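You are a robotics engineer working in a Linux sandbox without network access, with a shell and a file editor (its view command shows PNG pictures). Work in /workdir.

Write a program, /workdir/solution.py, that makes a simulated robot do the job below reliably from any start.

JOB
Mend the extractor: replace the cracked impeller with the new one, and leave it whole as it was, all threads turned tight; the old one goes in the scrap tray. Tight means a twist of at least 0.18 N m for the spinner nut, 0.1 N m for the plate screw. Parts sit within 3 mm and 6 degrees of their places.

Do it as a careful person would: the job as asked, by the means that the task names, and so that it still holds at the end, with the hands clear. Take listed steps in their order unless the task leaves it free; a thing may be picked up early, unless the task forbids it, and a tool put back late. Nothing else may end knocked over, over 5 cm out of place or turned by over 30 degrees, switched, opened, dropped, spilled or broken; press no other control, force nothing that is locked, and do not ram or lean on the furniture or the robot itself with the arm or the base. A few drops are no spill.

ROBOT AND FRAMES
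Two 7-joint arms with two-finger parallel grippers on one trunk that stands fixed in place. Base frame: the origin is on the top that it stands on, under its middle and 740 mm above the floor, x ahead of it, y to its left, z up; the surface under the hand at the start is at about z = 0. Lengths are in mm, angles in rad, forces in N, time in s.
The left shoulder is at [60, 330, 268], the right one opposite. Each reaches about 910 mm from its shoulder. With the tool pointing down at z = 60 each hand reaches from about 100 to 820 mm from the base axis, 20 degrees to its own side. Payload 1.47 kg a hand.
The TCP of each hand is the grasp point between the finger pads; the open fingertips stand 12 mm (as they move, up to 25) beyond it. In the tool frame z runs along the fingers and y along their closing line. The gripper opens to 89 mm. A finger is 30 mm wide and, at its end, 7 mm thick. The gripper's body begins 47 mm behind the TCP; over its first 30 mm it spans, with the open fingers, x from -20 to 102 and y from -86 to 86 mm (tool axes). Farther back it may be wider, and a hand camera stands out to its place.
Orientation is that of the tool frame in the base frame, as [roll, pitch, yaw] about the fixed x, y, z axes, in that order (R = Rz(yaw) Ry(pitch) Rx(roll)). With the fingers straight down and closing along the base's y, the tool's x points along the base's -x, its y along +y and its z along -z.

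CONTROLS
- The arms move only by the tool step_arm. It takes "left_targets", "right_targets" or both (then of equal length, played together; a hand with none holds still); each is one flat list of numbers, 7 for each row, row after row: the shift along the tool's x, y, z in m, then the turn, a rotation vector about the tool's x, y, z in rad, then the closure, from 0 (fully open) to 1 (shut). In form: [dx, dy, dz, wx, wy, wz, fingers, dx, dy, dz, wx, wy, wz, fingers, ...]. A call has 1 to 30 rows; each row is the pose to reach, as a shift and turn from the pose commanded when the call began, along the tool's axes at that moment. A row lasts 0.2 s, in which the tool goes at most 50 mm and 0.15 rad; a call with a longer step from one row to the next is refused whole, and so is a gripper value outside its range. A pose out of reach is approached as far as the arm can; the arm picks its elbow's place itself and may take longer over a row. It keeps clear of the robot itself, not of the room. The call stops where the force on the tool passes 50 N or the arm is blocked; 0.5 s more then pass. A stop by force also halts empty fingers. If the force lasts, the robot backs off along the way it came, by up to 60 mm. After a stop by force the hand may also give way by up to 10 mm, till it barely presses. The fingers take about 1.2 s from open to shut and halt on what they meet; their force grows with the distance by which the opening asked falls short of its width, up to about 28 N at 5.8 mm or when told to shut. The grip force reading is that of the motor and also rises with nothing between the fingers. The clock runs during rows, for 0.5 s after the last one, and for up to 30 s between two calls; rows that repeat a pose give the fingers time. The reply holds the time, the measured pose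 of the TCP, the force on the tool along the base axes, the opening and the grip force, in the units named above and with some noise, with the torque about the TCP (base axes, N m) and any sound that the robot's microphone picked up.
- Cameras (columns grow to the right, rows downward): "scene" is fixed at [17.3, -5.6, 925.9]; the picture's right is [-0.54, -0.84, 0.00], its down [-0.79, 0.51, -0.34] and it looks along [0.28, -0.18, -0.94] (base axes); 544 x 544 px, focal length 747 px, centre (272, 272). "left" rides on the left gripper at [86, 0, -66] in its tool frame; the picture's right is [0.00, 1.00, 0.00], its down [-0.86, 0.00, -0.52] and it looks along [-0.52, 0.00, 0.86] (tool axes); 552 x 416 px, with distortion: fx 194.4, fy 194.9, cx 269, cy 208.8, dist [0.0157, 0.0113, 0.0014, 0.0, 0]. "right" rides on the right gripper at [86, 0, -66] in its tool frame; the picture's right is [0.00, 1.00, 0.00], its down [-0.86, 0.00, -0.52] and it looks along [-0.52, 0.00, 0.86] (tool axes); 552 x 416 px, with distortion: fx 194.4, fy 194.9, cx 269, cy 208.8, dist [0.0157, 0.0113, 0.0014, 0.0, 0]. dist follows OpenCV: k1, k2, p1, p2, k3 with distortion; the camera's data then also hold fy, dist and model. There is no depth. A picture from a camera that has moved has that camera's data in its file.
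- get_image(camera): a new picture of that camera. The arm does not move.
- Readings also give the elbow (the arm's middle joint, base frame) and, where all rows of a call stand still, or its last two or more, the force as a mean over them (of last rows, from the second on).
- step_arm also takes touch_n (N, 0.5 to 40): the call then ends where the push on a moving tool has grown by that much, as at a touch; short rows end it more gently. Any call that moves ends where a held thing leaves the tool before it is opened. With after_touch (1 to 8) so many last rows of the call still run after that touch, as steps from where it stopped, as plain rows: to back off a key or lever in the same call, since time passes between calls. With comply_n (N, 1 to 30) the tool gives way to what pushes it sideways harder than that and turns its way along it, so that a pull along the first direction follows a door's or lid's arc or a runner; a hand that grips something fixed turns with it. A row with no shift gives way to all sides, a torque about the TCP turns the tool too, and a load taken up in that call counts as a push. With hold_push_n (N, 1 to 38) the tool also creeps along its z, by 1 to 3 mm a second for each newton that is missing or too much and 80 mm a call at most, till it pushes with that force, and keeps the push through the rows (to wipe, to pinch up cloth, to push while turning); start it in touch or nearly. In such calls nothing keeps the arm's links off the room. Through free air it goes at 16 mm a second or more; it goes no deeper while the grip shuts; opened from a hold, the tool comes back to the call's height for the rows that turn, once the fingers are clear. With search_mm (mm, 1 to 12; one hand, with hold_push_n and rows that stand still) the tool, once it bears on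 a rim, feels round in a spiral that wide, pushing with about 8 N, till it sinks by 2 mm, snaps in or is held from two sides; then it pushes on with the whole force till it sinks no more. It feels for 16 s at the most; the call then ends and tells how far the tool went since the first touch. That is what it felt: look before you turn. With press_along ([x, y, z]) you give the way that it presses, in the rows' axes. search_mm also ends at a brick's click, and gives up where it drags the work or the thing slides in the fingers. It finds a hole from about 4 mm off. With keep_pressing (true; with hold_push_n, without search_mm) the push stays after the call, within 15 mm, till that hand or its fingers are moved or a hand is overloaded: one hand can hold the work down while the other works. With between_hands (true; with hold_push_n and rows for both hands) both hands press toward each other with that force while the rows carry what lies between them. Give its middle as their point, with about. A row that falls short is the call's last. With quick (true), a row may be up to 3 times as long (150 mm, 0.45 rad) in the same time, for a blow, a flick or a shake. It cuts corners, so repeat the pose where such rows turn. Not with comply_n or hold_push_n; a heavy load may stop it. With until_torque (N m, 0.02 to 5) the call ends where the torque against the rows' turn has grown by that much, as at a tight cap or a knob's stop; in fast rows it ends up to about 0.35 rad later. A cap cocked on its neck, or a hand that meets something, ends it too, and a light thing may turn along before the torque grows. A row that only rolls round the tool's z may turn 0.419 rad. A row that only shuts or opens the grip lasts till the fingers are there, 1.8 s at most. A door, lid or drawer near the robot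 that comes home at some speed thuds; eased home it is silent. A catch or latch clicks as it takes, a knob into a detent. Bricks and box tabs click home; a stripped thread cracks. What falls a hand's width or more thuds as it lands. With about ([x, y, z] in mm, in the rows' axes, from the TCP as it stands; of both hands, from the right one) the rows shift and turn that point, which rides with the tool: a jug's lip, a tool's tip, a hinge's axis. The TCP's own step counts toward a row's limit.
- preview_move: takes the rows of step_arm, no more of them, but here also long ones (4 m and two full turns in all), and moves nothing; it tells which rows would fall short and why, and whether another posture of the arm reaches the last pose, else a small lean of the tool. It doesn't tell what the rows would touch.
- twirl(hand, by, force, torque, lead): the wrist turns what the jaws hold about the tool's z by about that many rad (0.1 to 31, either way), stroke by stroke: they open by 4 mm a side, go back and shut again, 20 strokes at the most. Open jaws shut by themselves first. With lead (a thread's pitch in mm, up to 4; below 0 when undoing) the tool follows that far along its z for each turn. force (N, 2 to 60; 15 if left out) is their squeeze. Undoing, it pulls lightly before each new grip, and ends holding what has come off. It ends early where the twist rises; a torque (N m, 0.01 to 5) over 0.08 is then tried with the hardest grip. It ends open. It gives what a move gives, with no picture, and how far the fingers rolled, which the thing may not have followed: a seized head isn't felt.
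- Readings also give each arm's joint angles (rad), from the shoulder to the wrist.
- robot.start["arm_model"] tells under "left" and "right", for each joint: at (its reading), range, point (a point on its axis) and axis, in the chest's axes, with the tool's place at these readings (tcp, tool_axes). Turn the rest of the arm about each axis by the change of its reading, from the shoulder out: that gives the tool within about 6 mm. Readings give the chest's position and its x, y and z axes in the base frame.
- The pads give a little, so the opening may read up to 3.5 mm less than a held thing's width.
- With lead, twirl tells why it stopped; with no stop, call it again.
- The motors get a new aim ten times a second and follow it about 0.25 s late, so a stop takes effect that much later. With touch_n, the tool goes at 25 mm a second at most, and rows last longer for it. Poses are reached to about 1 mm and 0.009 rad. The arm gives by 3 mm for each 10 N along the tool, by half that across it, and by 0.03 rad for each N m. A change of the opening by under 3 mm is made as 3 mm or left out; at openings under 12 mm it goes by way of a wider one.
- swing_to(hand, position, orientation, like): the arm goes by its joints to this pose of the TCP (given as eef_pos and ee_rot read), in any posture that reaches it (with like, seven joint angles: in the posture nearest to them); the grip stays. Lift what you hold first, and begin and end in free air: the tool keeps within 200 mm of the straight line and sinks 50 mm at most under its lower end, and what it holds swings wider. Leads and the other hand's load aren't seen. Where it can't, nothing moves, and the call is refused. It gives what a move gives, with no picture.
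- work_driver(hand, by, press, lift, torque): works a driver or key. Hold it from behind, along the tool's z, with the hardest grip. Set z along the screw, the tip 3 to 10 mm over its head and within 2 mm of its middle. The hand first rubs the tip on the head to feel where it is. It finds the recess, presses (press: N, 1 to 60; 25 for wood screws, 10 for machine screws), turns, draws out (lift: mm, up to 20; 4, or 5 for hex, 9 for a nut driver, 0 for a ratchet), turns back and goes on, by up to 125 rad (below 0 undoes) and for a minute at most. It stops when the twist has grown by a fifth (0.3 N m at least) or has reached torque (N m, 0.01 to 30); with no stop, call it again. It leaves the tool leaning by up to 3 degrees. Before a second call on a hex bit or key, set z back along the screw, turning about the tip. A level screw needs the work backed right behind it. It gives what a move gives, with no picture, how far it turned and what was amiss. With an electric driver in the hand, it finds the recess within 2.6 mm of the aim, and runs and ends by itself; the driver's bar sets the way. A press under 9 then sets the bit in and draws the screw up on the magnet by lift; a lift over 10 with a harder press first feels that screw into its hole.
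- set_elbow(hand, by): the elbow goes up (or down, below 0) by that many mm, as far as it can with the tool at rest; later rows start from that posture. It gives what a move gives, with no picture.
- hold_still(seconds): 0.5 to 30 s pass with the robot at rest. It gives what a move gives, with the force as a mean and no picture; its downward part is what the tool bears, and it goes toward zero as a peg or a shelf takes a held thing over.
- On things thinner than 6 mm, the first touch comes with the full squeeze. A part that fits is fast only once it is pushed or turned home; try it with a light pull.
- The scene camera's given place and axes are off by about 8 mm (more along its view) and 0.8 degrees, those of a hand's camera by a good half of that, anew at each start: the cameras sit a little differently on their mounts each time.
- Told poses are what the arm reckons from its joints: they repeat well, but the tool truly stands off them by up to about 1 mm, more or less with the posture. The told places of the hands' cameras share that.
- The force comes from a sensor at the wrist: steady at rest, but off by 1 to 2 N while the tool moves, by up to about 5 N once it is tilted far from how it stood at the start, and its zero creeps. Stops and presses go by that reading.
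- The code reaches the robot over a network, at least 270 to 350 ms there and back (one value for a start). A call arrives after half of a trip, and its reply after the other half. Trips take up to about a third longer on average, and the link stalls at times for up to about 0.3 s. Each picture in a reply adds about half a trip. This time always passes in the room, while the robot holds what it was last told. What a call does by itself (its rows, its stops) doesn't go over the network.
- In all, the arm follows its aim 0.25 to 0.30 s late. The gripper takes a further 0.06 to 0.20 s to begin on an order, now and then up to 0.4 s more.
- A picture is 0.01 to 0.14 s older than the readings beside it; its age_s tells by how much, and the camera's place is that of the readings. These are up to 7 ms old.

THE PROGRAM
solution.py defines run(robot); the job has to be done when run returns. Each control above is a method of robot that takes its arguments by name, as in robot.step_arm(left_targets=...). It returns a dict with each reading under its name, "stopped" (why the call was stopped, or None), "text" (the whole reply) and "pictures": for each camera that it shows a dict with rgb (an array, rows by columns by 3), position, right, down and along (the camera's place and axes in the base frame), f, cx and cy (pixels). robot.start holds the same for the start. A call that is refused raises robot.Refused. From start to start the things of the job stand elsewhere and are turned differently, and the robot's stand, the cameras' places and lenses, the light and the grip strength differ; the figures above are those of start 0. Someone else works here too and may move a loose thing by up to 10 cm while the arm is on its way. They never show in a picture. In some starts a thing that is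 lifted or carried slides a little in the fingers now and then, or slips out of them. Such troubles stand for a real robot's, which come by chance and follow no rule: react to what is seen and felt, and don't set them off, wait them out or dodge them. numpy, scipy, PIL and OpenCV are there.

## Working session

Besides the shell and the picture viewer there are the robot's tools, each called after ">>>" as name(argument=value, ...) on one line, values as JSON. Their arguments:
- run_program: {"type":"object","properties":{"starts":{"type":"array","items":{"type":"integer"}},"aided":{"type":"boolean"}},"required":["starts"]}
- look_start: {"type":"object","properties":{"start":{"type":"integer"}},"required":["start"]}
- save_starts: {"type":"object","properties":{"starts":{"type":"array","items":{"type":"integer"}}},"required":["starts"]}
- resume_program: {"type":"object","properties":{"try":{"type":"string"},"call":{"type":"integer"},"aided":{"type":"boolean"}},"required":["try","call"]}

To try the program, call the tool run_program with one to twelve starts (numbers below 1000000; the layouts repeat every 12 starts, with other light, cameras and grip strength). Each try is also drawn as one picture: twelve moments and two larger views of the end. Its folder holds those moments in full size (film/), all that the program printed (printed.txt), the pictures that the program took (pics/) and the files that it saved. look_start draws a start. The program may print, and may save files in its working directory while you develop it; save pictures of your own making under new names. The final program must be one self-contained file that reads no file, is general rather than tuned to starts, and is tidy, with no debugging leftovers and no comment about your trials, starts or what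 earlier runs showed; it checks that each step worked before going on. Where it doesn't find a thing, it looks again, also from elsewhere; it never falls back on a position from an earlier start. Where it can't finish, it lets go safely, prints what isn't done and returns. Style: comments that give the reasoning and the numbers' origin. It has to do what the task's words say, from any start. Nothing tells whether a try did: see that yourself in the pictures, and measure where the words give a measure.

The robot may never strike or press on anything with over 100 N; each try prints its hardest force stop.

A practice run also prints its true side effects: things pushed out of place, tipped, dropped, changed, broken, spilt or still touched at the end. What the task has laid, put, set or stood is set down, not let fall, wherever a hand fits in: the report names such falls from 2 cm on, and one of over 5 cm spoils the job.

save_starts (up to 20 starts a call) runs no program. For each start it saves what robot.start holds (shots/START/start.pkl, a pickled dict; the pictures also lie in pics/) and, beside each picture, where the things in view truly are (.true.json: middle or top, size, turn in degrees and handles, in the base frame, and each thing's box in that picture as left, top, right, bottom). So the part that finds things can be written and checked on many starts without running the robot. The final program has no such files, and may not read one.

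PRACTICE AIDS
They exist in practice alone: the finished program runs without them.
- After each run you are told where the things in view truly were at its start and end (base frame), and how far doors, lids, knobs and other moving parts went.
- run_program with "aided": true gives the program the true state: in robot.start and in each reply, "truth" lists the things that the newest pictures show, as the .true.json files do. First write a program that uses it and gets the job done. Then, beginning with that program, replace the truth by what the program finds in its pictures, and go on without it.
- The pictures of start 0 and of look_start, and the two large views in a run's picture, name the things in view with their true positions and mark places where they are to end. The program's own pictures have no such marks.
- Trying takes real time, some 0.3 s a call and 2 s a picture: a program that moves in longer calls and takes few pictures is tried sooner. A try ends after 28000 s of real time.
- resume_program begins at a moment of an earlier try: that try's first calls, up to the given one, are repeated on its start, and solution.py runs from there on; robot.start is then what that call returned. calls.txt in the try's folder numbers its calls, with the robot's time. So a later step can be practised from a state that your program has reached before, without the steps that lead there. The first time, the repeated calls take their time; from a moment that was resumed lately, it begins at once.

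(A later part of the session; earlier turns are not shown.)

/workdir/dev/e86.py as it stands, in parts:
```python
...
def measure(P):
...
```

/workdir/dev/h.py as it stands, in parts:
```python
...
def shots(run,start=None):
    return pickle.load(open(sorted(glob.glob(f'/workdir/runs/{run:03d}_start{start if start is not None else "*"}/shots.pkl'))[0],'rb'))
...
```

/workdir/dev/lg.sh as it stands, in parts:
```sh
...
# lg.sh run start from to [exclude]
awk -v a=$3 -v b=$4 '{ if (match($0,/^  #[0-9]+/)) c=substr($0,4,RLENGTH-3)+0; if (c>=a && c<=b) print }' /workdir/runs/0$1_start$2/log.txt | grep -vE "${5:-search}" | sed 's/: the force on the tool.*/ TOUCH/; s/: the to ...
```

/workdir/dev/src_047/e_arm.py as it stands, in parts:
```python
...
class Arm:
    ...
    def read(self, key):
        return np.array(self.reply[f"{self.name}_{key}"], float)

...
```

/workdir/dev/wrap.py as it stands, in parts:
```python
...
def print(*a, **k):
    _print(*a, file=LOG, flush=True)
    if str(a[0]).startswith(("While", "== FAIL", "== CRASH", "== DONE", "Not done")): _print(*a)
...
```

>>> run_program(starts=[168,169,170,171,172,173,174,175,176,177,178,179], aided=true)

```text
start 168: the program ran to its end; ended at 979 s after 460 calls; force stops 0; side effects: none; picture: runs/049_start168/film.png
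truly, at the start (base frame, mm): fan housing middle [237.0, -176.0, 31.0], turned -102.0 degrees; new impeller middle [190.0, 25.0, 17.0], turned -106.0 degrees; inlet plate middle [220.0, -173.0, 59.0], turned -102.0 degrees; spinner nut middle [220.0, -173.0, 52.0], turned -102.0 degrees; fan grille middle [220.0, -173.0, 73.0], turned -102.0 degrees; cracked impeller middle [220.0, -173.0, 29.0], turned -102.0 degrees; scrap tray top [234.0, -389.0, 4.0], turned -109.0 degrees; fan leaflet middle [525.0, -156.0, 133.0], turned -93.0 degrees; scrap tray middle [234.0, -389.0, 15.0], turned -109.0 degrees
truly, at the end (base frame, mm): fan housing middle [235.0, -174.0, 31.0], turned -102.0 degrees; new impeller middle [190.0, 25.0, 17.0], turned -106.0 degrees; inlet plate middle [219.0, -171.0, 59.0], turned -102.0 degrees; spinner nut middle [219.0, -170.0, 52.0], turned -102.0 degrees; plate screw middle [231.0, -110.0, 57.0], turned 91.0 degrees; plate screw middle [206.0, -230.0, 57.0], turned 150.0 degrees; fan grille middle [321.0, 161.0, 16.0], turned -33.0 degrees; cracked impeller middle [219.0, -170.0, 29.0], turned -102.0 degrees; scrap tray top [234.0, -389.0, 4.0], turned -109.0 degrees; cross screwdriver middle [92.0, -513.0, 114.0], turned -132.0 degrees
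While x off: the plate doesn't come free.
While x off: the plate doesn't come free.
While x off: the plate doesn't come free.
While x off: the plate doesn't come free.
While x off: the plate doesn't come free.
While x off: the plate doesn't come free.
While x off: the plate doesn't come free.
While x off: the plate doesn't come free.
While x off: the plate doesn't come free.
While x off: the plate doesn't come free.
== DONE

start 169: the program ran to its end; ended at 718 s after 354 calls; force stops 0; side effects: none; picture: runs/049_start169/film.png
truly, at the start (base frame, mm): fan housing middle [175.0, -135.0, 31.0], turned -29.0 degrees; new impeller middle [182.0, 126.0, 17.0], turned -155.0 degrees; inlet plate middle [167.0, -150.0, 59.0], turned -29.0 degrees; spinner nut middle [167.0, -150.0, 52.0], turned -29.0 degrees; plate screw middle [220.0, -179.0, 51.0], turned -29.0 degrees; fan grille middle [167.0, -150.0, 73.0], turned -29.0 degrees; cracked impeller middle [167.0, -150.0, 29.0], turned -29.0 degrees; scrap tray top [322.0, -402.0, 4.0], turned -68.0 degrees; fan leaflet middle [492.0, -60.0, 133.0], turned -77.0 degrees; scrap tray middle [322.0, -402.0, 15.0], turned -68.0 degrees; screwdriver stand middle [112.0, -503.0, 43.0], turned -85.0 degrees
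truly, at the end (base frame, mm): fan housing middle [175.0, -137.0, 31.0], turned -30.0 degrees; new impeller middle [182.0, 126.0, 17.0], turned -155.0 degrees; inlet plate middle [167.0, -152.0, 59.0], turned -30.0 degrees; spinner nut middle [167.0, -152.0, 52.0], turned -30.0 degrees; plate screw middle [114.0, -122.0, 57.0], turned -157.0 degrees; plate screw middle [220.0, -183.0, 57.0], turned 168.0 degrees; fan grille middle [300.0, 241.0, 16.0], turned 38.0 degrees; cracked impeller middle [167.0, -152.0, 29.0], turned -30.0 degrees; scrap tray top [322.0, -402.0, 4.0], turned -68.0 degrees; cross screwdriver middle [137.0, -471.0, 114.0], turned -92.0 degrees
While undoing the plate screws: no hand can reach the driver.
While x off: the plate doesn't come free.
While x off: the plate doesn't come free.
While x off: the plate doesn't come free.
While x off: the plate doesn't come free.
While x off: the plate doesn't come free.
While x off: the plate doesn't come free.
== DONE

start 170: the program ran to its end; ended at 843 s after 490 calls; force stops 0; side effects: none; picture: runs/049_start170/film.png
truly, at the start (base frame, mm): fan housing middle [193.0, -96.0, 31.0], turned -77.0 degrees; new impeller middle [158.0, 90.0, 17.0], turned -149.0 degrees; inlet plate middle [176.0, -100.0, 59.0], turned -77.0 degrees; fan grille middle [176.0, -100.0, 73.0], turned -77.0 degrees; cracked impeller middle [176.0, -100.0, 29.0], turned -77.0 degrees; scrap tray top [313.0, -310.0, 4.0], turned -108.0 degrees; fan leaflet middle [460.0, 15.0, 133.0], turned -94.0 degrees; scrap tray middle [313.0, -310.0, 15.0], turned -108.0 degrees; screwdriver stand middle [87.0, -457.0, 43.0], turned -89.0 degrees
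truly, at the end (base frame, mm): fan housing middle [207.0, -80.0, 31.0], turned -84.0 degrees; new impeller middle [158.0, 90.0, 17.0], turned -149.0 degrees; inlet plate middle [191.0, -82.0, 59.0], turned -84.0 degrees; spinner nut middle [190.0, -82.0, 52.0], turned -84.0 degrees; plate screw middle [184.0, -22.0, 57.0], turned -159.0 degrees; plate screw middle [196.0, -143.0, 57.0], turned -90.0 degrees; fan grille middle [300.0, 359.0, 16.0], turned 7.0 degrees; cracked impeller middle [190.0, -82.0, 29.0], turned -84.0 degrees; scrap tray top [313.0, -310.0, 4.0], turned -108.0 degrees; cross screwdriver middle [76.0, -33.0, 49.0], turned 46.0 degrees; fan leaflet middle [460.0, 15.0, 133.0], turned -94.0 degrees; scrap tray middle [313.0, -310.0, 15.0], turned -108.0 degrees
While taking off the grille: left hand: stopped in row 10 (left hand): the held thing left the tool; the commanded pose is now the measured one.
While undoing the plate screws: there is no way back to the stand.
While freeing the hands: there is no way back to the stand.
While freeing the hands: there is no way back to the stand.
While freeing the hands: there is no way back to the stand.
== FAILED undoing the plate screws

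start 171: the program ran to its end; ended at 1045 s after 497 calls; force stops 0; side effects: none; picture: runs/049_start171/film.png
truly, at the start (base frame, mm): fan housing middle [184.0, -141.0, 31.0], turned -97.0 degrees; new impeller middle [214.0, 71.0, 17.0], turned 61.0 degrees; inlet plate middle [167.0, -139.0, 59.0], turned -97.0 degrees; spinner nut middle [167.0, -139.0, 52.0], turned -97.0 degrees; fan grille middle [167.0, -139.0, 73.0], turned -97.0 degrees; cracked impeller middle [167.0, -139.0, 29.0], turned -97.0 degrees; scrap tray top [239.0, -436.0, 4.0], turned -75.0 degrees; fan leaflet middle [496.0, -272.0, 133.0], turned -79.0 degrees; scrap tray middle [239.0, -436.0, 15.0], turned -75.0 degrees; cross screwdriver middle [61.0, -460.0, 114.0], turned -66.0 degrees; screwdriver stand middle [51.0, -499.0, 43.0], turned -61.0 degrees
truly, at the end (base frame, mm): fan housing middle [192.0, -132.0, 31.0], turned -102.0 degrees; new impeller middle [214.0, 71.0, 17.0], turned 61.0 degrees; inlet plate middle [176.0, -129.0, 59.0], turned -102.0 degrees; spinner nut middle [176.0, -128.0, 52.0], turned -102.0 degrees; plate screw middle [189.0, -68.0, 57.0], turned 92.0 degrees; plate screw middle [162.0, -188.0, 57.0], turned -14.0 degrees; fan grille middle [401.0, 80.0, 16.0], turned -101.0 degrees; cracked impeller middle [176.0, -128.0, 29.0], turned -102.0 degrees; scrap tray top [239.0, -436.0, 4.0], turned -75.0 degrees; fan leaflet middle [496.0, -272.0, 133.0], turned -79.0 degrees; cross screwdriver middle [60.0, -460.0, 114.0], turned -60.0 degrees
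While x off: the plate doesn't come free.
While x off: the plate doesn't come free.
While x off: the plate doesn't come free.
While x off: the plate doesn't come free.
While x off: the plate doesn't come free.
While x off: the plate doesn't come free.
== DONE

start 172: the program ran to its end; ended at 816 s after 394 calls; force stops 0; side effects: none; picture: runs/049_start172/film.png
truly, at the start (base frame, mm): fan housing middle [241.0, -50.0, 31.0], turned 51.0 degrees; new impeller middle [10.0, -165.0, 17.0], turned -151.0 degrees; inlet plate middle [255.0, -61.0, 59.0], turned 51.0 degrees; spinner nut middle [255.0, -61.0, 52.0], turned 51.0 degrees; plate screw middle [293.0, -13.0, 51.0], turned 51.0 degrees; fan grille middle [255.0, -61.0, 73.0], turned 51.0 degrees; cracked impeller middle [255.0, -61.0, 29.0], turned 51.0 degrees; scrap tray top [126.0, 174.0, 4.0], turned 95.0 degrees; cross screwdriver middle [292.0, 350.0, 114.0], turned 117.0 degrees; screwdriver stand middle [299.0, 389.0, 43.0], turned 122.0 degrees; scrap tray middle [126.0, 174.0, 15.0], turned 95.0 degrees
truly, at the end (base frame, mm): fan housing middle [242.0, -55.0, 31.0], turned 51.0 degrees; new impeller middle [10.0, -165.0, 17.0], turned -151.0 degrees; inlet plate middle [256.0, -65.0, 59.0], turned 51.0 degrees; spinner nut middle [256.0, -66.0, 52.0], turned 51.0 degrees; plate screw middle [218.0, -113.0, 57.0], turned -155.0 degrees; plate screw middle [294.0, -18.0, 57.0], turned 73.0 degrees; fan grille middle [300.0, 161.0, 16.0], turned 93.0 degrees; cracked impeller middle [256.0, -66.0, 29.0], turned 51.0 degrees; scrap tray top [126.0, 174.0, 4.0], turned 95.0 degrees; cross screwdriver middle [291.0, 347.0, 114.0], turned 112.0 degrees
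While x off: the plate doesn't come free.
While x off: the plate doesn't come free.
While x off: the plate doesn't come free.
While x off: the plate doesn't come free.
While x off: the plate doesn't come free.
While x off: the plate doesn't come free.
== DONE

start 173: the program ran to its end; ended at 688 s after 347 calls; force stops 0; side effects: none; picture: runs/049_start173/film.png
truly, at the start (base frame, mm): fan housing middle [230.0, -57.0, 31.0], turned -110.0 degrees; new impeller middle [121.0, 131.0, 17.0], turned 90.0 degrees; inlet plate middle [214.0, -51.0, 59.0], turned -110.0 degrees; fan grille middle [214.0, -51.0, 73.0], turned -110.0 degrees; cracked impeller middle [214.0, -51.0, 29.0], turned -110.0 degrees; scrap tray top [241.0, -305.0, 4.0], turned -89.0 degrees; cross screwdriver middle [196.0, -435.0, 114.0], turned -89.0 degrees; fan leaflet middle [483.0, -151.0, 133.0], turned -94.0 degrees; scrap tray middle [241.0, -305.0, 15.0], turned -89.0 degrees
truly, at the end (base frame, mm): fan housing middle [224.0, -56.0, 31.0], turned -110.0 degrees; new impeller middle [121.0, 131.0, 17.0], turned 90.0 degrees; inlet plate middle [207.0, -51.0, 59.0], turned -110.0 degrees; spinner nut middle [207.0, -50.0, 52.0], turned -110.0 degrees; plate screw middle [228.0, 7.0, 57.0], turned 105.0 degrees; plate screw middle [186.0, -108.0, 57.0], turned 124.0 degrees; fan grille middle [301.0, 181.0, 16.0], turned -60.0 degrees; cracked impeller middle [207.0, -50.0, 29.0], turned -110.0 degrees; scrap tray top [241.0, -305.0, 4.0], turned -89.0 degrees; cross screwdriver middle [195.0, -436.0, 114.0], turned -69.0 degrees
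While x off: the plate doesn't come free.
While x off: the plate doesn't come free.
While x off: the plate doesn't come free.
While x off: the plate doesn't come free.
While x off: the plate doesn't come free.
While x off: the plate doesn't come free.
== DONE

start 174: the program ran to its end; ended at 716 s after 353 calls; force stops 1, the hardest at 50 N; side effects: none; picture: runs/049_start174/film.png
truly, at the start (base frame, mm): fan housing middle [185.0, -31.0, 31.0], turned -36.0 degrees; new impeller middle [210.0, 236.0, 17.0], turned -102.0 degrees; inlet plate middle [175.0, -45.0, 59.0], turned -36.0 degrees; plate screw middle [225.0, -81.0, 51.0], turned -36.0 degrees; fan grille middle [175.0, -45.0, 73.0], turned -36.0 degrees; cracked impeller middle [175.0, -45.0, 29.0], turned -36.0 degrees; scrap tray top [270.0, -271.0, 4.0], turned -83.0 degrees; fan leaflet middle [495.0, -136.0, 133.0], turned -89.0 degrees; scrap tray middle [270.0, -271.0, 15.0], turned -83.0 degrees; screwdriver stand middle [170.0, -449.0, 43.0], turned -93.0 degrees
truly, at the end (base frame, mm): fan housing middle [187.0, -30.0, 31.0], turned -37.0 degrees; new impeller middle [210.0, 236.0, 17.0], turned -102.0 degrees; inlet plate middle [177.0, -44.0, 59.0], turned -36.0 degrees; spinner nut middle [177.0, -44.0, 52.0], turned -37.0 degrees; plate screw middle [128.0, -7.0, 57.0], turned -166.0 degrees; plate screw middle [229.0, -76.0, 59.0], turned -168.0 degrees; fan grille middle [359.0, 198.0, 16.0], turned -91.0 degrees; cracked impeller middle [177.0, -44.0, 29.0], turned -37.0 degrees; scrap tray top [270.0, -271.0, 4.0], turned -83.0 degrees; scrap tray middle [270.0, -271.0, 15.0], turned -83.0 degrees; fan leaflet middle [495.0, -136.0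, 133.0], turned -89.0 degrees; cross screwdriver middle [198.0, -421.0, 114.0], turned -83.0 degrees; screwdriver stand middle [170.0, -448.0, 43.0], turned -94.0 degrees
While x off: the plate doesn't come free.
While x off: the plate doesn't come free.
While x off: the plate doesn't come free.
While x off: right hand: stopped in row 4 (right hand): the force on the tool passed its limit at 50 N (the readings are from after the stop); the commanded pose is now the measured one.
== DONE

start 175: the program ran to its end; ended at 814 s after 398 calls; force stops 0; side effects: none; picture: runs/049_start175/film.png
truly, at the start (base frame, mm): fan housing middle [84.0, 159.0, 31.0], turned -96.0 degrees; new impeller middle [265.0, 260.0, 17.0], turned -82.0 degrees; inlet plate middle [67.0, 160.0, 59.0], turned -96.0 degrees; fan grille middle [67.0, 160.0, 73.0], turned -96.0 degrees; cracked impeller middle [67.0, 160.0, 29.0], turned -96.0 degrees; scrap tray top [276.0, -66.0, 4.0], turned -104.0 degrees; fan leaflet middle [486.0, 38.0, 133.0], turned -94.0 degrees; scrap tray middle [276.0, -66.0, 15.0], turned -104.0 degrees
truly, at the end (base frame, mm): fan housing middle [189.0, 125.0, 31.0], turned -95.0 degrees; new impeller middle [265.0, 260.0, 17.0], turned -82.0 degrees; inlet plate middle [173.0, 126.0, 59.0], turned -95.0 degrees; spinner nut middle [172.0, 127.0, 52.0], turned -95.0 degrees; plate screw middle [178.0, 188.0, 57.0], turned 175.0 degrees; plate screw middle [167.0, 66.0, 57.0], turned 156.0 degrees; fan grille middle [279.0, 439.0, 16.0], turned -2.0 degrees; cracked impeller middle [172.0, 127.0, 29.0], turned -95.0 degrees; scrap tray top [276.0, -66.0, 4.0], turned -104.0 degrees
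While taking off the grille: right hand: stopped in row 4 (left hand): the held thing left the tool; the commanded pose is now the measured one.
While freeing the hands: left hand: stopped in row 1 (left hand): the held thing left the tool; the commanded pose is now the measured one.
While taking off the grille: the grille doesn't come free.
While x off: the plate doesn't come free.
While x off: the plate doesn't come free.
While x off: the plate doesn't come free.
While x off: the plate doesn't come free.
While x off: the plate doesn't come free.
While x off: the plate doesn't come free.
== DONE

start 176: the program ran to its end; ended at 795 s after 383 calls; force stops 0; side effects: none; picture: runs/049_start176/film.png
truly, at the start (base frame, mm): fan housing middle [204.0, -123.0, 31.0], turned -44.0 degrees; new impeller middle [289.0, 82.0, 17.0], turned 147.0 degrees; inlet plate middle [192.0, -135.0, 59.0], turned -44.0 degrees; spinner nut middle [192.0, -135.0, 52.0], turned -44.0 degrees; plate screw middle [235.0, -178.0, 51.0], turned -44.0 degrees; fan grille middle [192.0, -135.0, 73.0], turned -44.0 degrees; cracked impeller middle [192.0, -135.0, 29.0], turned -44.0 degrees; scrap tray top [233.0, -438.0, 4.0], turned -102.0 degrees; fan leaflet middle [504.0, -171.0, 133.0], turned -93.0 degrees; scrap tray middle [233.0, -438.0, 15.0], turned -102.0 degrees
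truly, at the end (base frame, mm): fan housing middle [204.0, -125.0, 31.0], turned -45.0 degrees; new impeller middle [289.0, 82.0, 17.0], turned 147.0 degrees; inlet plate middle [192.0, -136.0, 59.0], turned -45.0 degrees; spinner nut middle [192.0, -137.0, 52.0], turned -45.0 degrees; plate screw middle [149.0, -94.0, 57.0], turned 79.0 degrees; plate screw middle [235.0, -180.0, 57.0], turned -9.0 degrees; fan grille middle [139.0, 140.0, 16.0], turned -100.0 degrees; cracked impeller middle [192.0, -137.0, 29.0], turned -45.0 degrees; scrap tray top [233.0, -438.0, 4.0], turned -102.0 degrees
While x off: the plate doesn't come free.
While x off: the plate doesn't come free.
While x off: the plate doesn't come free.
While x off: the plate doesn't come free.
While x off: the plate doesn't come free.
While x off: the plate doesn't come free.
== DONE

start 177: the program ran to its end; ended at 829 s after 393 calls; force stops 0; side effects: none; picture: runs/049_start177/film.png
truly, at the start (base frame, mm): fan housing middle [191.0, 111.0, 31.0], turned -97.0 degrees; new impeller middle [216.0, 406.0, 17.0], turned -167.0 degrees; inlet plate middle [174.0, 113.0, 59.0], turned -97.0 degrees; spinner nut middle [174.0, 113.0, 52.0], turned -97.0 degrees; fan grille middle [174.0, 113.0, 73.0], turned -97.0 degrees; cracked impeller middle [174.0, 113.0, 29.0], turned -97.0 degrees; scrap tray top [246.0, -119.0, 4.0], turned -90.0 degrees; fan leaflet middle [472.0, 102.0, 133.0], turned -99.0 degrees; cross screwdriver middle [133.0, -106.0, 114.0], turned -97.0 degrees; scrap tray middle [246.0, -119.0, 15.0], turned -90.0 degrees
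truly, at the end (base frame, mm): fan housing middle [185.0, 109.0, 31.0], turned -97.0 degrees; new impeller middle [216.0, 406.0, 17.0], turned -167.0 degrees; inlet plate middle [169.0, 111.0, 59.0], turned -97.0 degrees; spinner nut middle [168.0, 111.0, 52.0], turned -97.0 degrees; plate screw middle [176.0, 172.0, 57.0], turned -168.0 degrees; plate screw middle [161.0, 51.0, 57.0], turned 116.0 degrees; fan grille middle [400.0, 461.0, 16.0], turned 21.0 degrees; cracked impeller middle [168.0, 111.0, 29.0], turned -97.0 degrees; scrap tray top [246.0, -119.0, 4.0], turned -90.0 degrees; cross screwdriver middle [131.0, -107.0, 114.0], turned -80.0 degrees
While x off: the plate doesn't come free.
While x off: the plate doesn't come free.
While x off: the plate doesn't come free.
While x off: the plate doesn't come free.
While x off: the plate doesn't come free.
While x off: the plate doesn't come free.
== DONE

start 178: the program ran to its end; ended at 976 s after 469 calls; force stops 0; side effects: none; picture: runs/049_start178/film.png
truly, at the start (base frame, mm): fan housing middle [89.0, -154.0, 31.0], turned -87.0 degrees; new impeller middle [133.0, 2.0, 17.0], turned 165.0 degrees; inlet plate middle [72.0, -155.0, 59.0], turned -87.0 degrees; fan grille middle [72.0, -155.0, 73.0], turned -87.0 degrees; cracked impeller middle [72.0, -155.0, 29.0], turned -87.0 degrees; scrap tray top [227.0, -358.0, 4.0], turned -82.0 degrees; scrap tray middle [227.0, -358.0, 15.0], turned -82.0 degrees; fan leaflet middle [437.0, -250.0, 133.0], turned -85.0 degrees; screwdriver stand middle [43.0, -494.0, 43.0], turned -90.0 degrees
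truly, at the end (base frame, mm): fan housing middle [164.0, -144.0, 31.0], turned -87.0 degrees; new impeller middle [133.0, 2.0, 17.0], turned 165.0 degrees; inlet plate middle [146.0, -146.0, 59.0], turned -87.0 degrees; spinner nut middle [146.0, -145.0, 52.0], turned -87.0 degrees; plate screw middle [143.0, -84.0, 57.0], turned 122.0 degrees; plate screw middle [150.0, -206.0, 57.0], turned -3.0 degrees; fan grille middle [300.0, 80.0, 16.0], turned -75.0 degrees; cracked impeller middle [146.0, -145.0, 29.0], turned -87.0 degrees; scrap tray top [227.0, -358.0, 4.0], turned -82.0 degrees; fan leaflet middle [437.0, -250.0, 133.0], turned -85.0 degrees; cross screwdriver middle [70.0, -465.0, 114.0], turned -110.0 degrees
While x off: the plate doesn't come free.
While x off: the plate doesn't come free.
While x off: the plate doesn't come free.
While x off: the plate doesn't come free.
While x off: the plate doesn't come free.
While x off: the plate doesn't come free.
== DONE

start 179: the program ran to its end; ended at 1056 s after 521 calls; force stops 0; side effects: none; picture: runs/049_start179/film.png
truly, at the start (base frame, mm): fan housing middle [231.0, -185.0, 31.0], turned -87.0 degrees; new impeller middle [176.0, 11.0, 17.0], turned 114.0 degrees; inlet plate middle [214.0, -186.0, 59.0], turned -87.0 degrees; spinner nut middle [214.0, -186.0, 52.0], turned -87.0 degrees; plate screw middle [218.0, -247.0, 51.0], turned -87.0 degrees; fan grille middle [214.0, -186.0, 73.0], turned -87.0 degrees; cracked impeller middle [214.0, -186.0, 29.0], turned -87.0 degrees; scrap tray top [271.0, -408.0, 4.0], turned -91.0 degrees; fan leaflet middle [497.0, -119.0, 133.0], turned -84.0 degrees; scrap tray middle [271.0, -408.0, 15.0], turned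 -91.0 degrees; screwdriver stand middle [98.0, -518.0, 43.0], turned -82.0 degrees
truly, at the end (base frame, mm): fan housing middle [232.0, -182.0, 31.0], turned -88.0 degrees; new impeller middle [176.0, 11.0, 17.0], turned 114.0 degrees; inlet plate middle [216.0, -183.0, 59.0], turned -88.0 degrees; spinner nut middle [215.0, -182.0, 52.0], turned -87.0 degrees; plate screw middle [212.0, -121.0, 57.0], turned 108.0 degrees; plate screw middle [218.0, -243.0, 57.0], turned -164.0 degrees; fan grille middle [279.0, 161.0, 16.0], turned -114.0 degrees; cracked impeller middle [215.0, -182.0, 29.0], turned -88.0 degrees; scrap tray top [271.0, -408.0, 4.0], turned -91.0 degrees; cross screwdriver middle [121.0, -487.0, 114.0], turned -90.0 degrees
While x off: the plate doesn't come free.
While x off: the plate doesn't come free.
While x off: the plate doesn't come free.
While x off: the plate doesn't come free.
While x off: the plate doesn't come free.
While x off: the plate doesn't come free.
While x off: the plate doesn't come free.
While x off: the plate doesn't come free.
While x off: the plate doesn't come free.
== DONE
```

```bash
cd /workdir; for s in 168 169 171 172 173 174 175 176 177 178 179; do echo "--- $s"; grep -E "^X   END" runs/049_start$s/log.txt | cut -c12-100; done; cat > dev/e89.py <<'P'
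exec(open('dev/e86.py').read().split("if __name__")[0])
A=[]
for s in range(168,180):
    S=shots(49,s)
    for P in [P for P in S if P['load']=='plate' and 'settle_' in P['who']]:
        p,sh,off,yaw,hs=measure(P)
        print(s,'z %.1f lean %s'%(p[2],np.degrees(p[4:]).round(1)),'plate-rim',off,'yaw %.2f'%np.mean(yaw),'near %.1f'%hs[0][0],hs[0][1],'far %.1f'%hs[1][0],hs[1][1])
        A.append(np.r_[off,hs[0][1]])
print(np.nanmean(A,0),np.nanstd(A,0))
P
python3 dev/e89.py
```

```text
--- 168
  [(61, 1, 57, 0), (-60, 1, 57, 0)] [(52.0, 0)]
  [(61, 0, 57, 0), (-60, 1, 57, 0)] [(52.0, 0)]
--- 169
  [(61, 2, 57, 0), (-60, 1, 57, 0)] [(52.0, 0)]
--- 171
  [(60, 2, 57, 0), (-61, 2, 57, 0)] [(52.0, 0)]
--- 172
  [(59, 0, 57, 0), (-62, 0, 57, 0)] [(52.0, 0)]
--- 173
  [(61, 0, 57, 0), (-62, 0, 57, 0)] [(52.0, 0)]
--- 174
  [(63, 0, 57, 0), (-60, 0, 57, 0)] [(52.0, 0)]
  [(62, 6, 59, 68), (-60, 1, 57, 0)] [(52.0, 0)]
--- 175
  [(62, 0, 57, 0), (-60, 0, 57, 0)] [(52.0, 0)]
--- 176
  [(60, 1, 57, 0), (-62, 1, 57, 0)] [(52.0, 0)]
--- 177
  [(60, 1, 57, 0), (-62, 1, 57, 0)] [(52.0, 0)]
  [(60, 1, 57, 0), (-62, 1, 57, 0)] [(52.0, 0)]
--- 178
  [(61, 1, 57, 0), (-61, 1, 57, 0)] [(52.0, 0)]
--- 179
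  [(62, -1, 57, 0), (-60, -1, 57, 0)] [(52.0, 0)]
  [(62, 0, 57, 0), (-60, -1, 57, 0)] [(52.0, 0)]
168 z 63.7 lean [-0.1  0.1] plate-rim [0.76 0.42] yaw 0.14 near 0.7 [-0.19 -1.13] far 1.0 [-2.04 -1.04]
168 z 64.1 lean [-0.1  0.2] plate-rim [0.76 0.64] yaw 0.01 near 0.8 [ 0.16 -1.01] far 0.0 [0. 0.]
169 z 62.7 lean [-0.  -0.1] plate-rim [0.68 0.42] yaw 0.02 near 0.6 [-0.52 -0.16] far 0.7 [-2.85 -1.65]
171 z 63.2 lean [-0.5  0.1] plate-rim [0.81 1.21] yaw -0.18 near 0.8 [-0.41 -1.84] far 0.8 [-2.43 -0.49]
172 z 63.2 lean [ 0.2 -0.2] plate-rim [0.44 0.64] yaw -0.18 near 0.8 [ 0.52 -0.41] far 0.9 [-0.18 -1.16]
173 z 63.8 lean [-0.2 -0.1] plate-rim [0.02 0.15] yaw -0.11 near 0.8 [-0.35 -0.01] far 0.8 [-2.64 -1.29]
174 z 63.6 lean [ 0.4 -0.6] plate-rim [0.31 0.78] yaw -0.13 near 0.6 [ 0.51 -0.19] far 1.0 [-1.75 -0.81]
174 z 63.3 lean [ 0.3 -0.1] plate-rim [-0.17  0.3 ] yaw 0.32 near 0.5 [ 1.62 -0.44] far 1.0 [-2.99 -1.35]
175 z 63.9 lean [-0.  -0.2] plate-rim [0.19 0.5 ] yaw -0.01 near 0.7 [0.05 0.26] far 1.0 [-2.25 -1.23]
176 z 64.4 lean [-0.1 -0.1] plate-rim [0.32 0.5 ] yaw 0.09 near 0.8 [-0.26 -0.86] far 0.7 [-1.03 -1.66]
177 z 63.7 lean [0.1 0.3] plate-rim [ 0.87 -0.34] yaw -0.27 near 0.6 [0.22 0.39] far 0.9 [-1.81 -0.91]
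177 z 63.8 lean [0.  0.2] plate-rim [0.5  0.43] yaw 0.09 near 0.5 [ 0.56 -0.02] far 0.9 [-1.95 -0.79]
178 z 63.9 lean [-0.3  0.1] plate-rim [1.53 0.5 ] yaw 0.33 near 0.8 [ 0.39 -1.14] far 0.0 [-0.  0.]
179 z 63.5 lean [ 0.1 -0.1] plate-rim [0.5 0.3] yaw -0.02 near 0.5 [-0.37 -0.04] far 1.0 [-2.03 -1.06]
179 z 63.4 lean [0.2 0.4] plate-rim [0.81 0.49] yaw 0.07 near 0.7 [-0.29  0.2 ] far 0.0 [0. 0.]
[ 0.55  0.46  0.11 -0.43] [0.4  0.32 0.54 0.62]
```

```bash
cd /workdir; grep -E "^== |^While" runs/049_start170/log.txt; grep -E "^  #|^While|unreach|fit.*(housing|stand|grille)" runs/049_start170/log.txt | awk '/held thing/{f=1} f' | sed 's/ J-\?[0-9]*\/-\?[0-9]*\/-\?[0-9]*//; s/: the force on the tool.*/ TOUCH/' | cut -c1-140 | head -70
```

```text
== STEP 0 finding the things at call 0 cpu 0
== STEP 1 taking off the grille at call 48 cpu 16
While taking off the grille: left hand: stopped in row 10 (left hand): the held thing left the tool; the commanded pose is now the measured one.
== STEP 2 undoing the plate screws at call 91 cpu 23
While undoing the plate screws: there is no way back to the stand.
While freeing the hands: there is no way back to the stand.
While freeing the hands: there is no way back to the stand.
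While freeing the hands: there is no way back to the stand.
== FAILED undoing the plate screws
  #65 t120 l lift n10 t7 (175.5 -98.6 133.9 y-76.7 l-0.1,-0.0) F[ 0.  -0.1 -0.6] Mz0.01 w23.5 row 10 (left hand): the held thing left the to
While taking off the grille: left hand: stopped in row 10 (left hand): the held thing left the tool; the commanded pose is now the measured 
  #66 t121 l free_hands n1  (175.5 -98.6 134.0 y-76.7 l-0.1,-0.0) F[ 0.1 -0.1 -0.5] Mz0.00 w0.0  
  #67 t122 r free_hands n1  (309.0 -331.1 469.8 y25.8 l0.1,-0.0) F[ 0.1 -0.2  0.1] Mz-0.01 w0.0  
  #68 t124 l grip n1  (175.5 -98.6 133.9 y-76.7 l-0.1,-0.0) F[ 0.  -0.2 -0.5] Mz0.00 w62.5  
  #69 t126 l free_hands n9  (175.9 -98.8 220.9 y-76.7 l-0.2,0.1) F[ 0.  -0.1 -0.6] Mz0.00 w62.5  
  #72 t130 l travel n8  (225.1 -132.7 300.3 y-34.8 l-0.0,0.1) F[ 0.1  0.  -0.5] Mz0.00 w62.5  
    fit[16] grille x2 (155.1 -67.9 6.3 y13.6 l2.4,1.3) share 0.32 moved 7.8 err [-20.19  31.41] dyaw 0.6 true z [59.0, 90.0] tilt 0
    fit[16] grille x2 (175.5 -97.8 58.7 y13.4 l0.7,-0.3) share 0.94 moved 1.5 err [-0.28  1.1 ] dyaw 0.4 true z [59.0, 90.0] tilt 0
    fit[16] grille x2 (175.5 -97.8 58.7 y13.4 l0.7,-0.3) share 0.94 moved 5.5 err [-0.28  1.1 ] dyaw 0.4 true z [59.0, 90.0] tilt 0
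    fit[16] grille x2 (175.5 -97.8 58.7 y13.4 l0.7,-0.3) share 0.94 moved 4.3 err [-0.28  1.1 ] dyaw 0.4 true z [59.0, 90.0] tilt 0
    fit[16] grille x2 (175.5 -97.7 57.7 y283.4 l0.0,0.0) share 0.94 moved 1.4 err [-0.48  1.33] dyaw 0.4 true z [59.0, 90.0] tilt 0
  #75 t136 l travel n15  (309.9 329.7 470.6 y-26.0 l0.2,-0.0) F[-0.1  0.  -0.7] Mz0.00 w62.5  
  #77 t140 l travel n16  (176.1 -97.8 167.6 y-76.4 l0.1,0.0) F[ 0.   0.  -0.3] Mz0.00 w62.5  
    fit[17] grille x1 (175.8 -97.7 58.7 y-76.5 l0.7,-0.3) share 0.93 moved 0.3 err [-0.01  1.19] dyaw 0.5 true z [59.0, 90.0] tilt 0
    fit[17] grille x1 (175.9 -97.8 58.7 y-76.6 l0.0,0.0) share 0.91 moved 0.3 err [-0.14  1.15] dyaw 0.4 true z [59.0, 90.0] tilt 0
  #79 t142 l align n3  (176.6 -97.3 167.2 y-76.3 l0.1,0.0) F[ 0.   0.  -0.4] Mz-0.01 w62.5  
  #80 t144 l align n3  (175.7 -98.1 167.9 y-76.4 l0.0,0.0) F[ 0.   0.  -0.2] Mz0.00 w62.5  
  #81 t148 l fetch n14 t5 (175.6 -98.0 101.8 y-76.4 l0.0,0.0) F[-0.1  0.  -0.4] Mz0.00 w62.5  
  #82 t150 l grip n1  (175.5 -97.9 101.7 y-76.8 l0.0,0.0) F[ 0.1 -0.1 -0.2] Mz0.00 w42.0  
  #83 t153 l lift n10 t7 (175.6 -97.6 125.6 y-76.8 l0.0,0.0) F[ 0.1  0.1 -1.2] Mz0.00 w42.0  
  #84 t154 l lift n1  (175.3 -97.5 129.4 y-76.8 l0.0,0.0) F[ 0.2 -0.1 -1.2] Mz0.00 w42.0  
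  #86 t159 l travel n21  (299.2 359.9 121.5 y7.1 l-0.6,-1.0) F[-0.1 -0.1 -1.2] Mz0.00 w42.0  
    fit[18] grille x1 (300.6 361.4 78.7 y7.5 l-0.2,-0.3) share 0.82 moved 1.3 err [-0.44  1.34] dyaw 0.5 true z [76.0, 113.0] tilt 1
    fit[18] grille x1 (299.2 361.0 80.3 y7.6 l3.6,0.2) share 0.63 moved 1.9 err [-0.75  1.05] dyaw 0.6 true z [76.0, 113.0] tilt 1
    fit[18] grille x1 (289.3 360.0 78.4 y7.5 l-0.2,-0.3) share 0.71 moved 4.4 err [-11.78  -0.08] dyaw 0.5 true z [76.0, 113.0] tilt 1
    fit[18] grille x1 (289.4 360.0 78.4 y7.4 l-0.4,-0.5) share 0.69 moved 4.3 err [-11.7   -0.13] dyaw 0.4 true z [76.0, 113.0] tilt 1
    fit[18] grille x1 (300.6 361.4 78.7 y7.5 l-0.2,-0.3) share 0.82 moved 5.0 err [-0.44  1.34] dyaw 0.5 true z [76.0, 113.0] tilt 1
    fit[18] grille x1 (300.8 361.4 78.6 y7.4 l-0.5,-0.5) share 0.79 moved 4.8 err [-0.39  1.3 ] dyaw 0.4 true z [76.0, 113.0] tilt 1
  #88 t161 l park n2  (298.7 358.3 93.2 y6.6 l-0.4,-0.9) F[ 0.   0.  -1.1] Mz0.00 w42.0  
  #89 t165 l lower n14 t3 (298.7 358.6 44.1 y6.6 l-0.5,-1.0) F[-0.1 -0.2 -1.4] Mz0.00 w42.0 row 14 (left hand) TOUCH
  #90 t166 l grip n1  (298.9 358.5 44.1 y6.6 l-0.5,-1.0) F[-0.1 -0.1 -0.5] Mz-0.01 w62.0  
  #91 t168 l release n5  (298.3 359.2 109.4 y6.6 l-0.5,-1.0) F[ 0.   0.1 -0.8] Mz0.00 w62.0  
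  #93 t172 l travel n12  (310.7 330.9 470.3 y-25.6 l0.2,0.1) F[ 0.1 -0.1 -0.5] Mz0.00 w62.0  
  #95 t176 r travel n17  (111.7 -422.7 253.5 y-89.7 l-0.0,-17.1) F[0.1 1.2 1. ] Mz0.00 w54.8  
    fit[19] stand x1 (86.0 -456.4 0.0 y-89.4 l0.0,0.0) share 0.81 moved 1.8 err [-0.99  0.65] dyaw -0.4 true z [0.0, 85.0] tilt 0
    fit[19] stand x1 (86.0 -456.4 0.0 y-89.4 l0.0,0.0) share 0.81 moved 1.3 err [-0.99  0.65] dyaw -0.4 true z [0.0, 85.0] tilt 0
  #97 t178 r align n3  (112.7 -423.8 253.6 y-89.7 l-0.0,-17.1) F[0.2 0.9 0.9] Mz0.01 w54.8  
  #98 t180 r align n3  (113.2 -422.8 253.2 y-89.2 l0.1,-17.1) F[0.  0.8 1. ] Mz0.00 w54.8  
  #99 t184 r fetch n14 t5 (112.8 -422.9 187.3 y-89.2 l0.1,-17.1) F[0.  1.  0.9] Mz0.00 w54.8  
  #100 t185 r grip n1  (112.8 -423.0 187.4 y-89.2 l0.1,-17.1) F[0.1 1.  1.1] Mz0.01 w31.5  
  #101 t188 r lift n10 t7 (113.1 -422.6 211.1 y-89.2 l0.1,-17.1) F[0.1 0.8 0.1] Mz0.01 w31.5  
  #102 t190 r lift n6  (112.8 -423.2 276.3 y-89.2 l0.1,-17.1) F[ 0.1  1.  -0.1] Mz0.00 w31.5  
  #105 t196 r travel n20  (189.0 -159.3 254.8 y-82.0 l2.4,-16.2) F[-0.3  0.8  0.2] Mz-0.01 w31.5  
    fit[21] housing x1 (174.7 -98.2 0.0 y283.2 l0.0,0.0) share 1.00 moved 1.4 err [-1.75  0.65] dyaw 0.2 true z [0.0, 62.0] tilt 0
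    fit[21] housing x1 (174.7 -98.2 0.0 y283.2 l0.0,0.0) share 1.00 moved 1.4 err [-1.75  0.65] dyaw 0.2 true z [0.0, 62.0] tilt 0
  #108 t199 r gauge_driver n1  (206.0 -153.9 246.2 y-82.4 l2.2,-16.6) F[-0.2  1.3 -0.1] Mz0.01 w31.5  
  #109 t201 r lower n6 t3 (205.8 -154.1 231.0 y-82.4 l2.4,-16.5) F[-0.4  1.1  1.5] Mz0.00 w31.5 row 6 (right hand) TOUCH
  #110 t202 r gauge_driver n4 h5 (205.9 -153.9 231.0 y-82.4 l2.4,-16.5) F[-1.   0.5  5.6] Mz-0.01 w31.5  
  #112 t204 r gauge_driver n3  (206.1 -154.3 245.1 y-82.4 l2.3,-16.5) F[ 0.1  0.9 -0.1] Mz0.00 w31.5  
  #113 t206 r align n4  (187.8 -158.1 244.2 y-82.3 l2.2,-17.0) F[0.1 1.2 0. ] Mz0.00 w31.5  
  #114 t208 r lower n5 t3 (188.0 -157.7 232.7 y-82.2 l2.0,-17.0) F[0.2 1.1 1.3] Mz0.04 w31.5 row 5 (right hand) TOUCH
  #115 t209 r enter_recess n2 h7 (187.9 -158.0 232.6 y-82.2 l2.0,-17.0) F[-0.1  1.   7.2] Mz0.07 w31.5  
  #115 t209 r turn_screw n13 h7,u0.5 (187.9 -158.0 232.6 y-82.2 l2.0,-17.0) F[-0.1  1.   7.2] Mz0.07 w31.5  
  #117 t218 r turn_screw n35 h7,u0.5 (189.1 -156.4 233.1 y187.8 l-17.4,-1.9) F[ 1.4 -2.8  5.7] Mz0.02 w31.5  
  #118 t220 r leave_recess n4  (188.4 -157.0 237.4 y187.7 l-16.9,-2.3) F[ 0.3 -0.9 -1.1] Mz0.02 w31.5  
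  #118 t220 r turn_screw n13  (188.4 -157.0 237.4 y187.7 l-16.9,-2.3) F[ 0.3 -0.9 -1.1] Mz0.02 w31.5  
  #120 t229 r turn_screw n35  (187.8 -158.1 237.2 y-82.1 l2.3,-16.8) F[ 0.2  1.1 -0.1] Mz0.02 w31.5  
  #121 t230 r lower n3 t3 (188.3 -157.9 232.9 y-82.0 l2.2,-16.9) F[0.5 1.2 1.4] Mz-0.01 w31.5 row 3 (right hand) TOUCH
  #122 t232 r enter_recess n2 h7 (188.5 -157.7 232.9 y-82.0 l2.3,-16.8) F[0.1 1.  5.3] Mz0.00 w31.5  
  #122 t232 r turn_screw n13 h7,u0.5 (188.5 -157.7 232.9 y-82.0 l2.3,-16.8) F[0.1 1.  5.3] Mz0.00 w31.5  
  #124 t241 r turn_screw n35 h7,u0.5 (188.9 -156.6 233.8 y187.5 l-17.3,-1.8) F[ 1.1 -2.2  5.9] Mz0.01 w31.5  
  #125 t242 r leave_recess n4  (188.5 -156.5 237.7 y187.5 l-17.0,-2.0) F[ 0.5 -0.9 -0.6] Mz0.02 w31.5  
  #125 t242 r turn_screw n13  (188.5 -156.5 237.7 y187.5 l-17.0,-2.0) F[ 0.5 -0.9 -0.6] Mz0.02 w31.5  
  #127 t251 r turn_screw n35  (188.3 -158.8 237.9 y-82.1 l2.3,-17.0) F[0.1 1.4 0.1] Mz0.01 w31.5  
  #128 t253 r lower n3 t3 (188.3 -158.2 233.5 y-82.0 l2.1,-17.0) F[0.4 1.4 1.1] Mz0.01 w31.5 row 3 (right hand) TOUCH
  #129 t254 r enter_recess n2 h7 (188.5 -158.1 233.5 y-82.0 l2.2,-16.9) F[-0.2  0.6  5.3] Mz0.00 w31.5  
  #129 t254 r turn_screw n13 h7,u0.5 (188.5 -158.1 233.5 y-82.0 l2.2,-16.9) F[-0.2  0.6  5.3] Mz0.00 w31.5  
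  #131 t263 r turn_screw n35 h7,u0.5 (188.9 -156.5 234.4 y187.8 l-17.2,-2.0) F[ 1.5 -2.2  5.8] Mz0.00 w31.5  
  #132 t265 r leave_recess n4  (189.0 -156.5 239.0 y187.7 l-16.8,-2.2) F[ 0.4 -0.7 -0.5] Mz0.02 w31.5  
```

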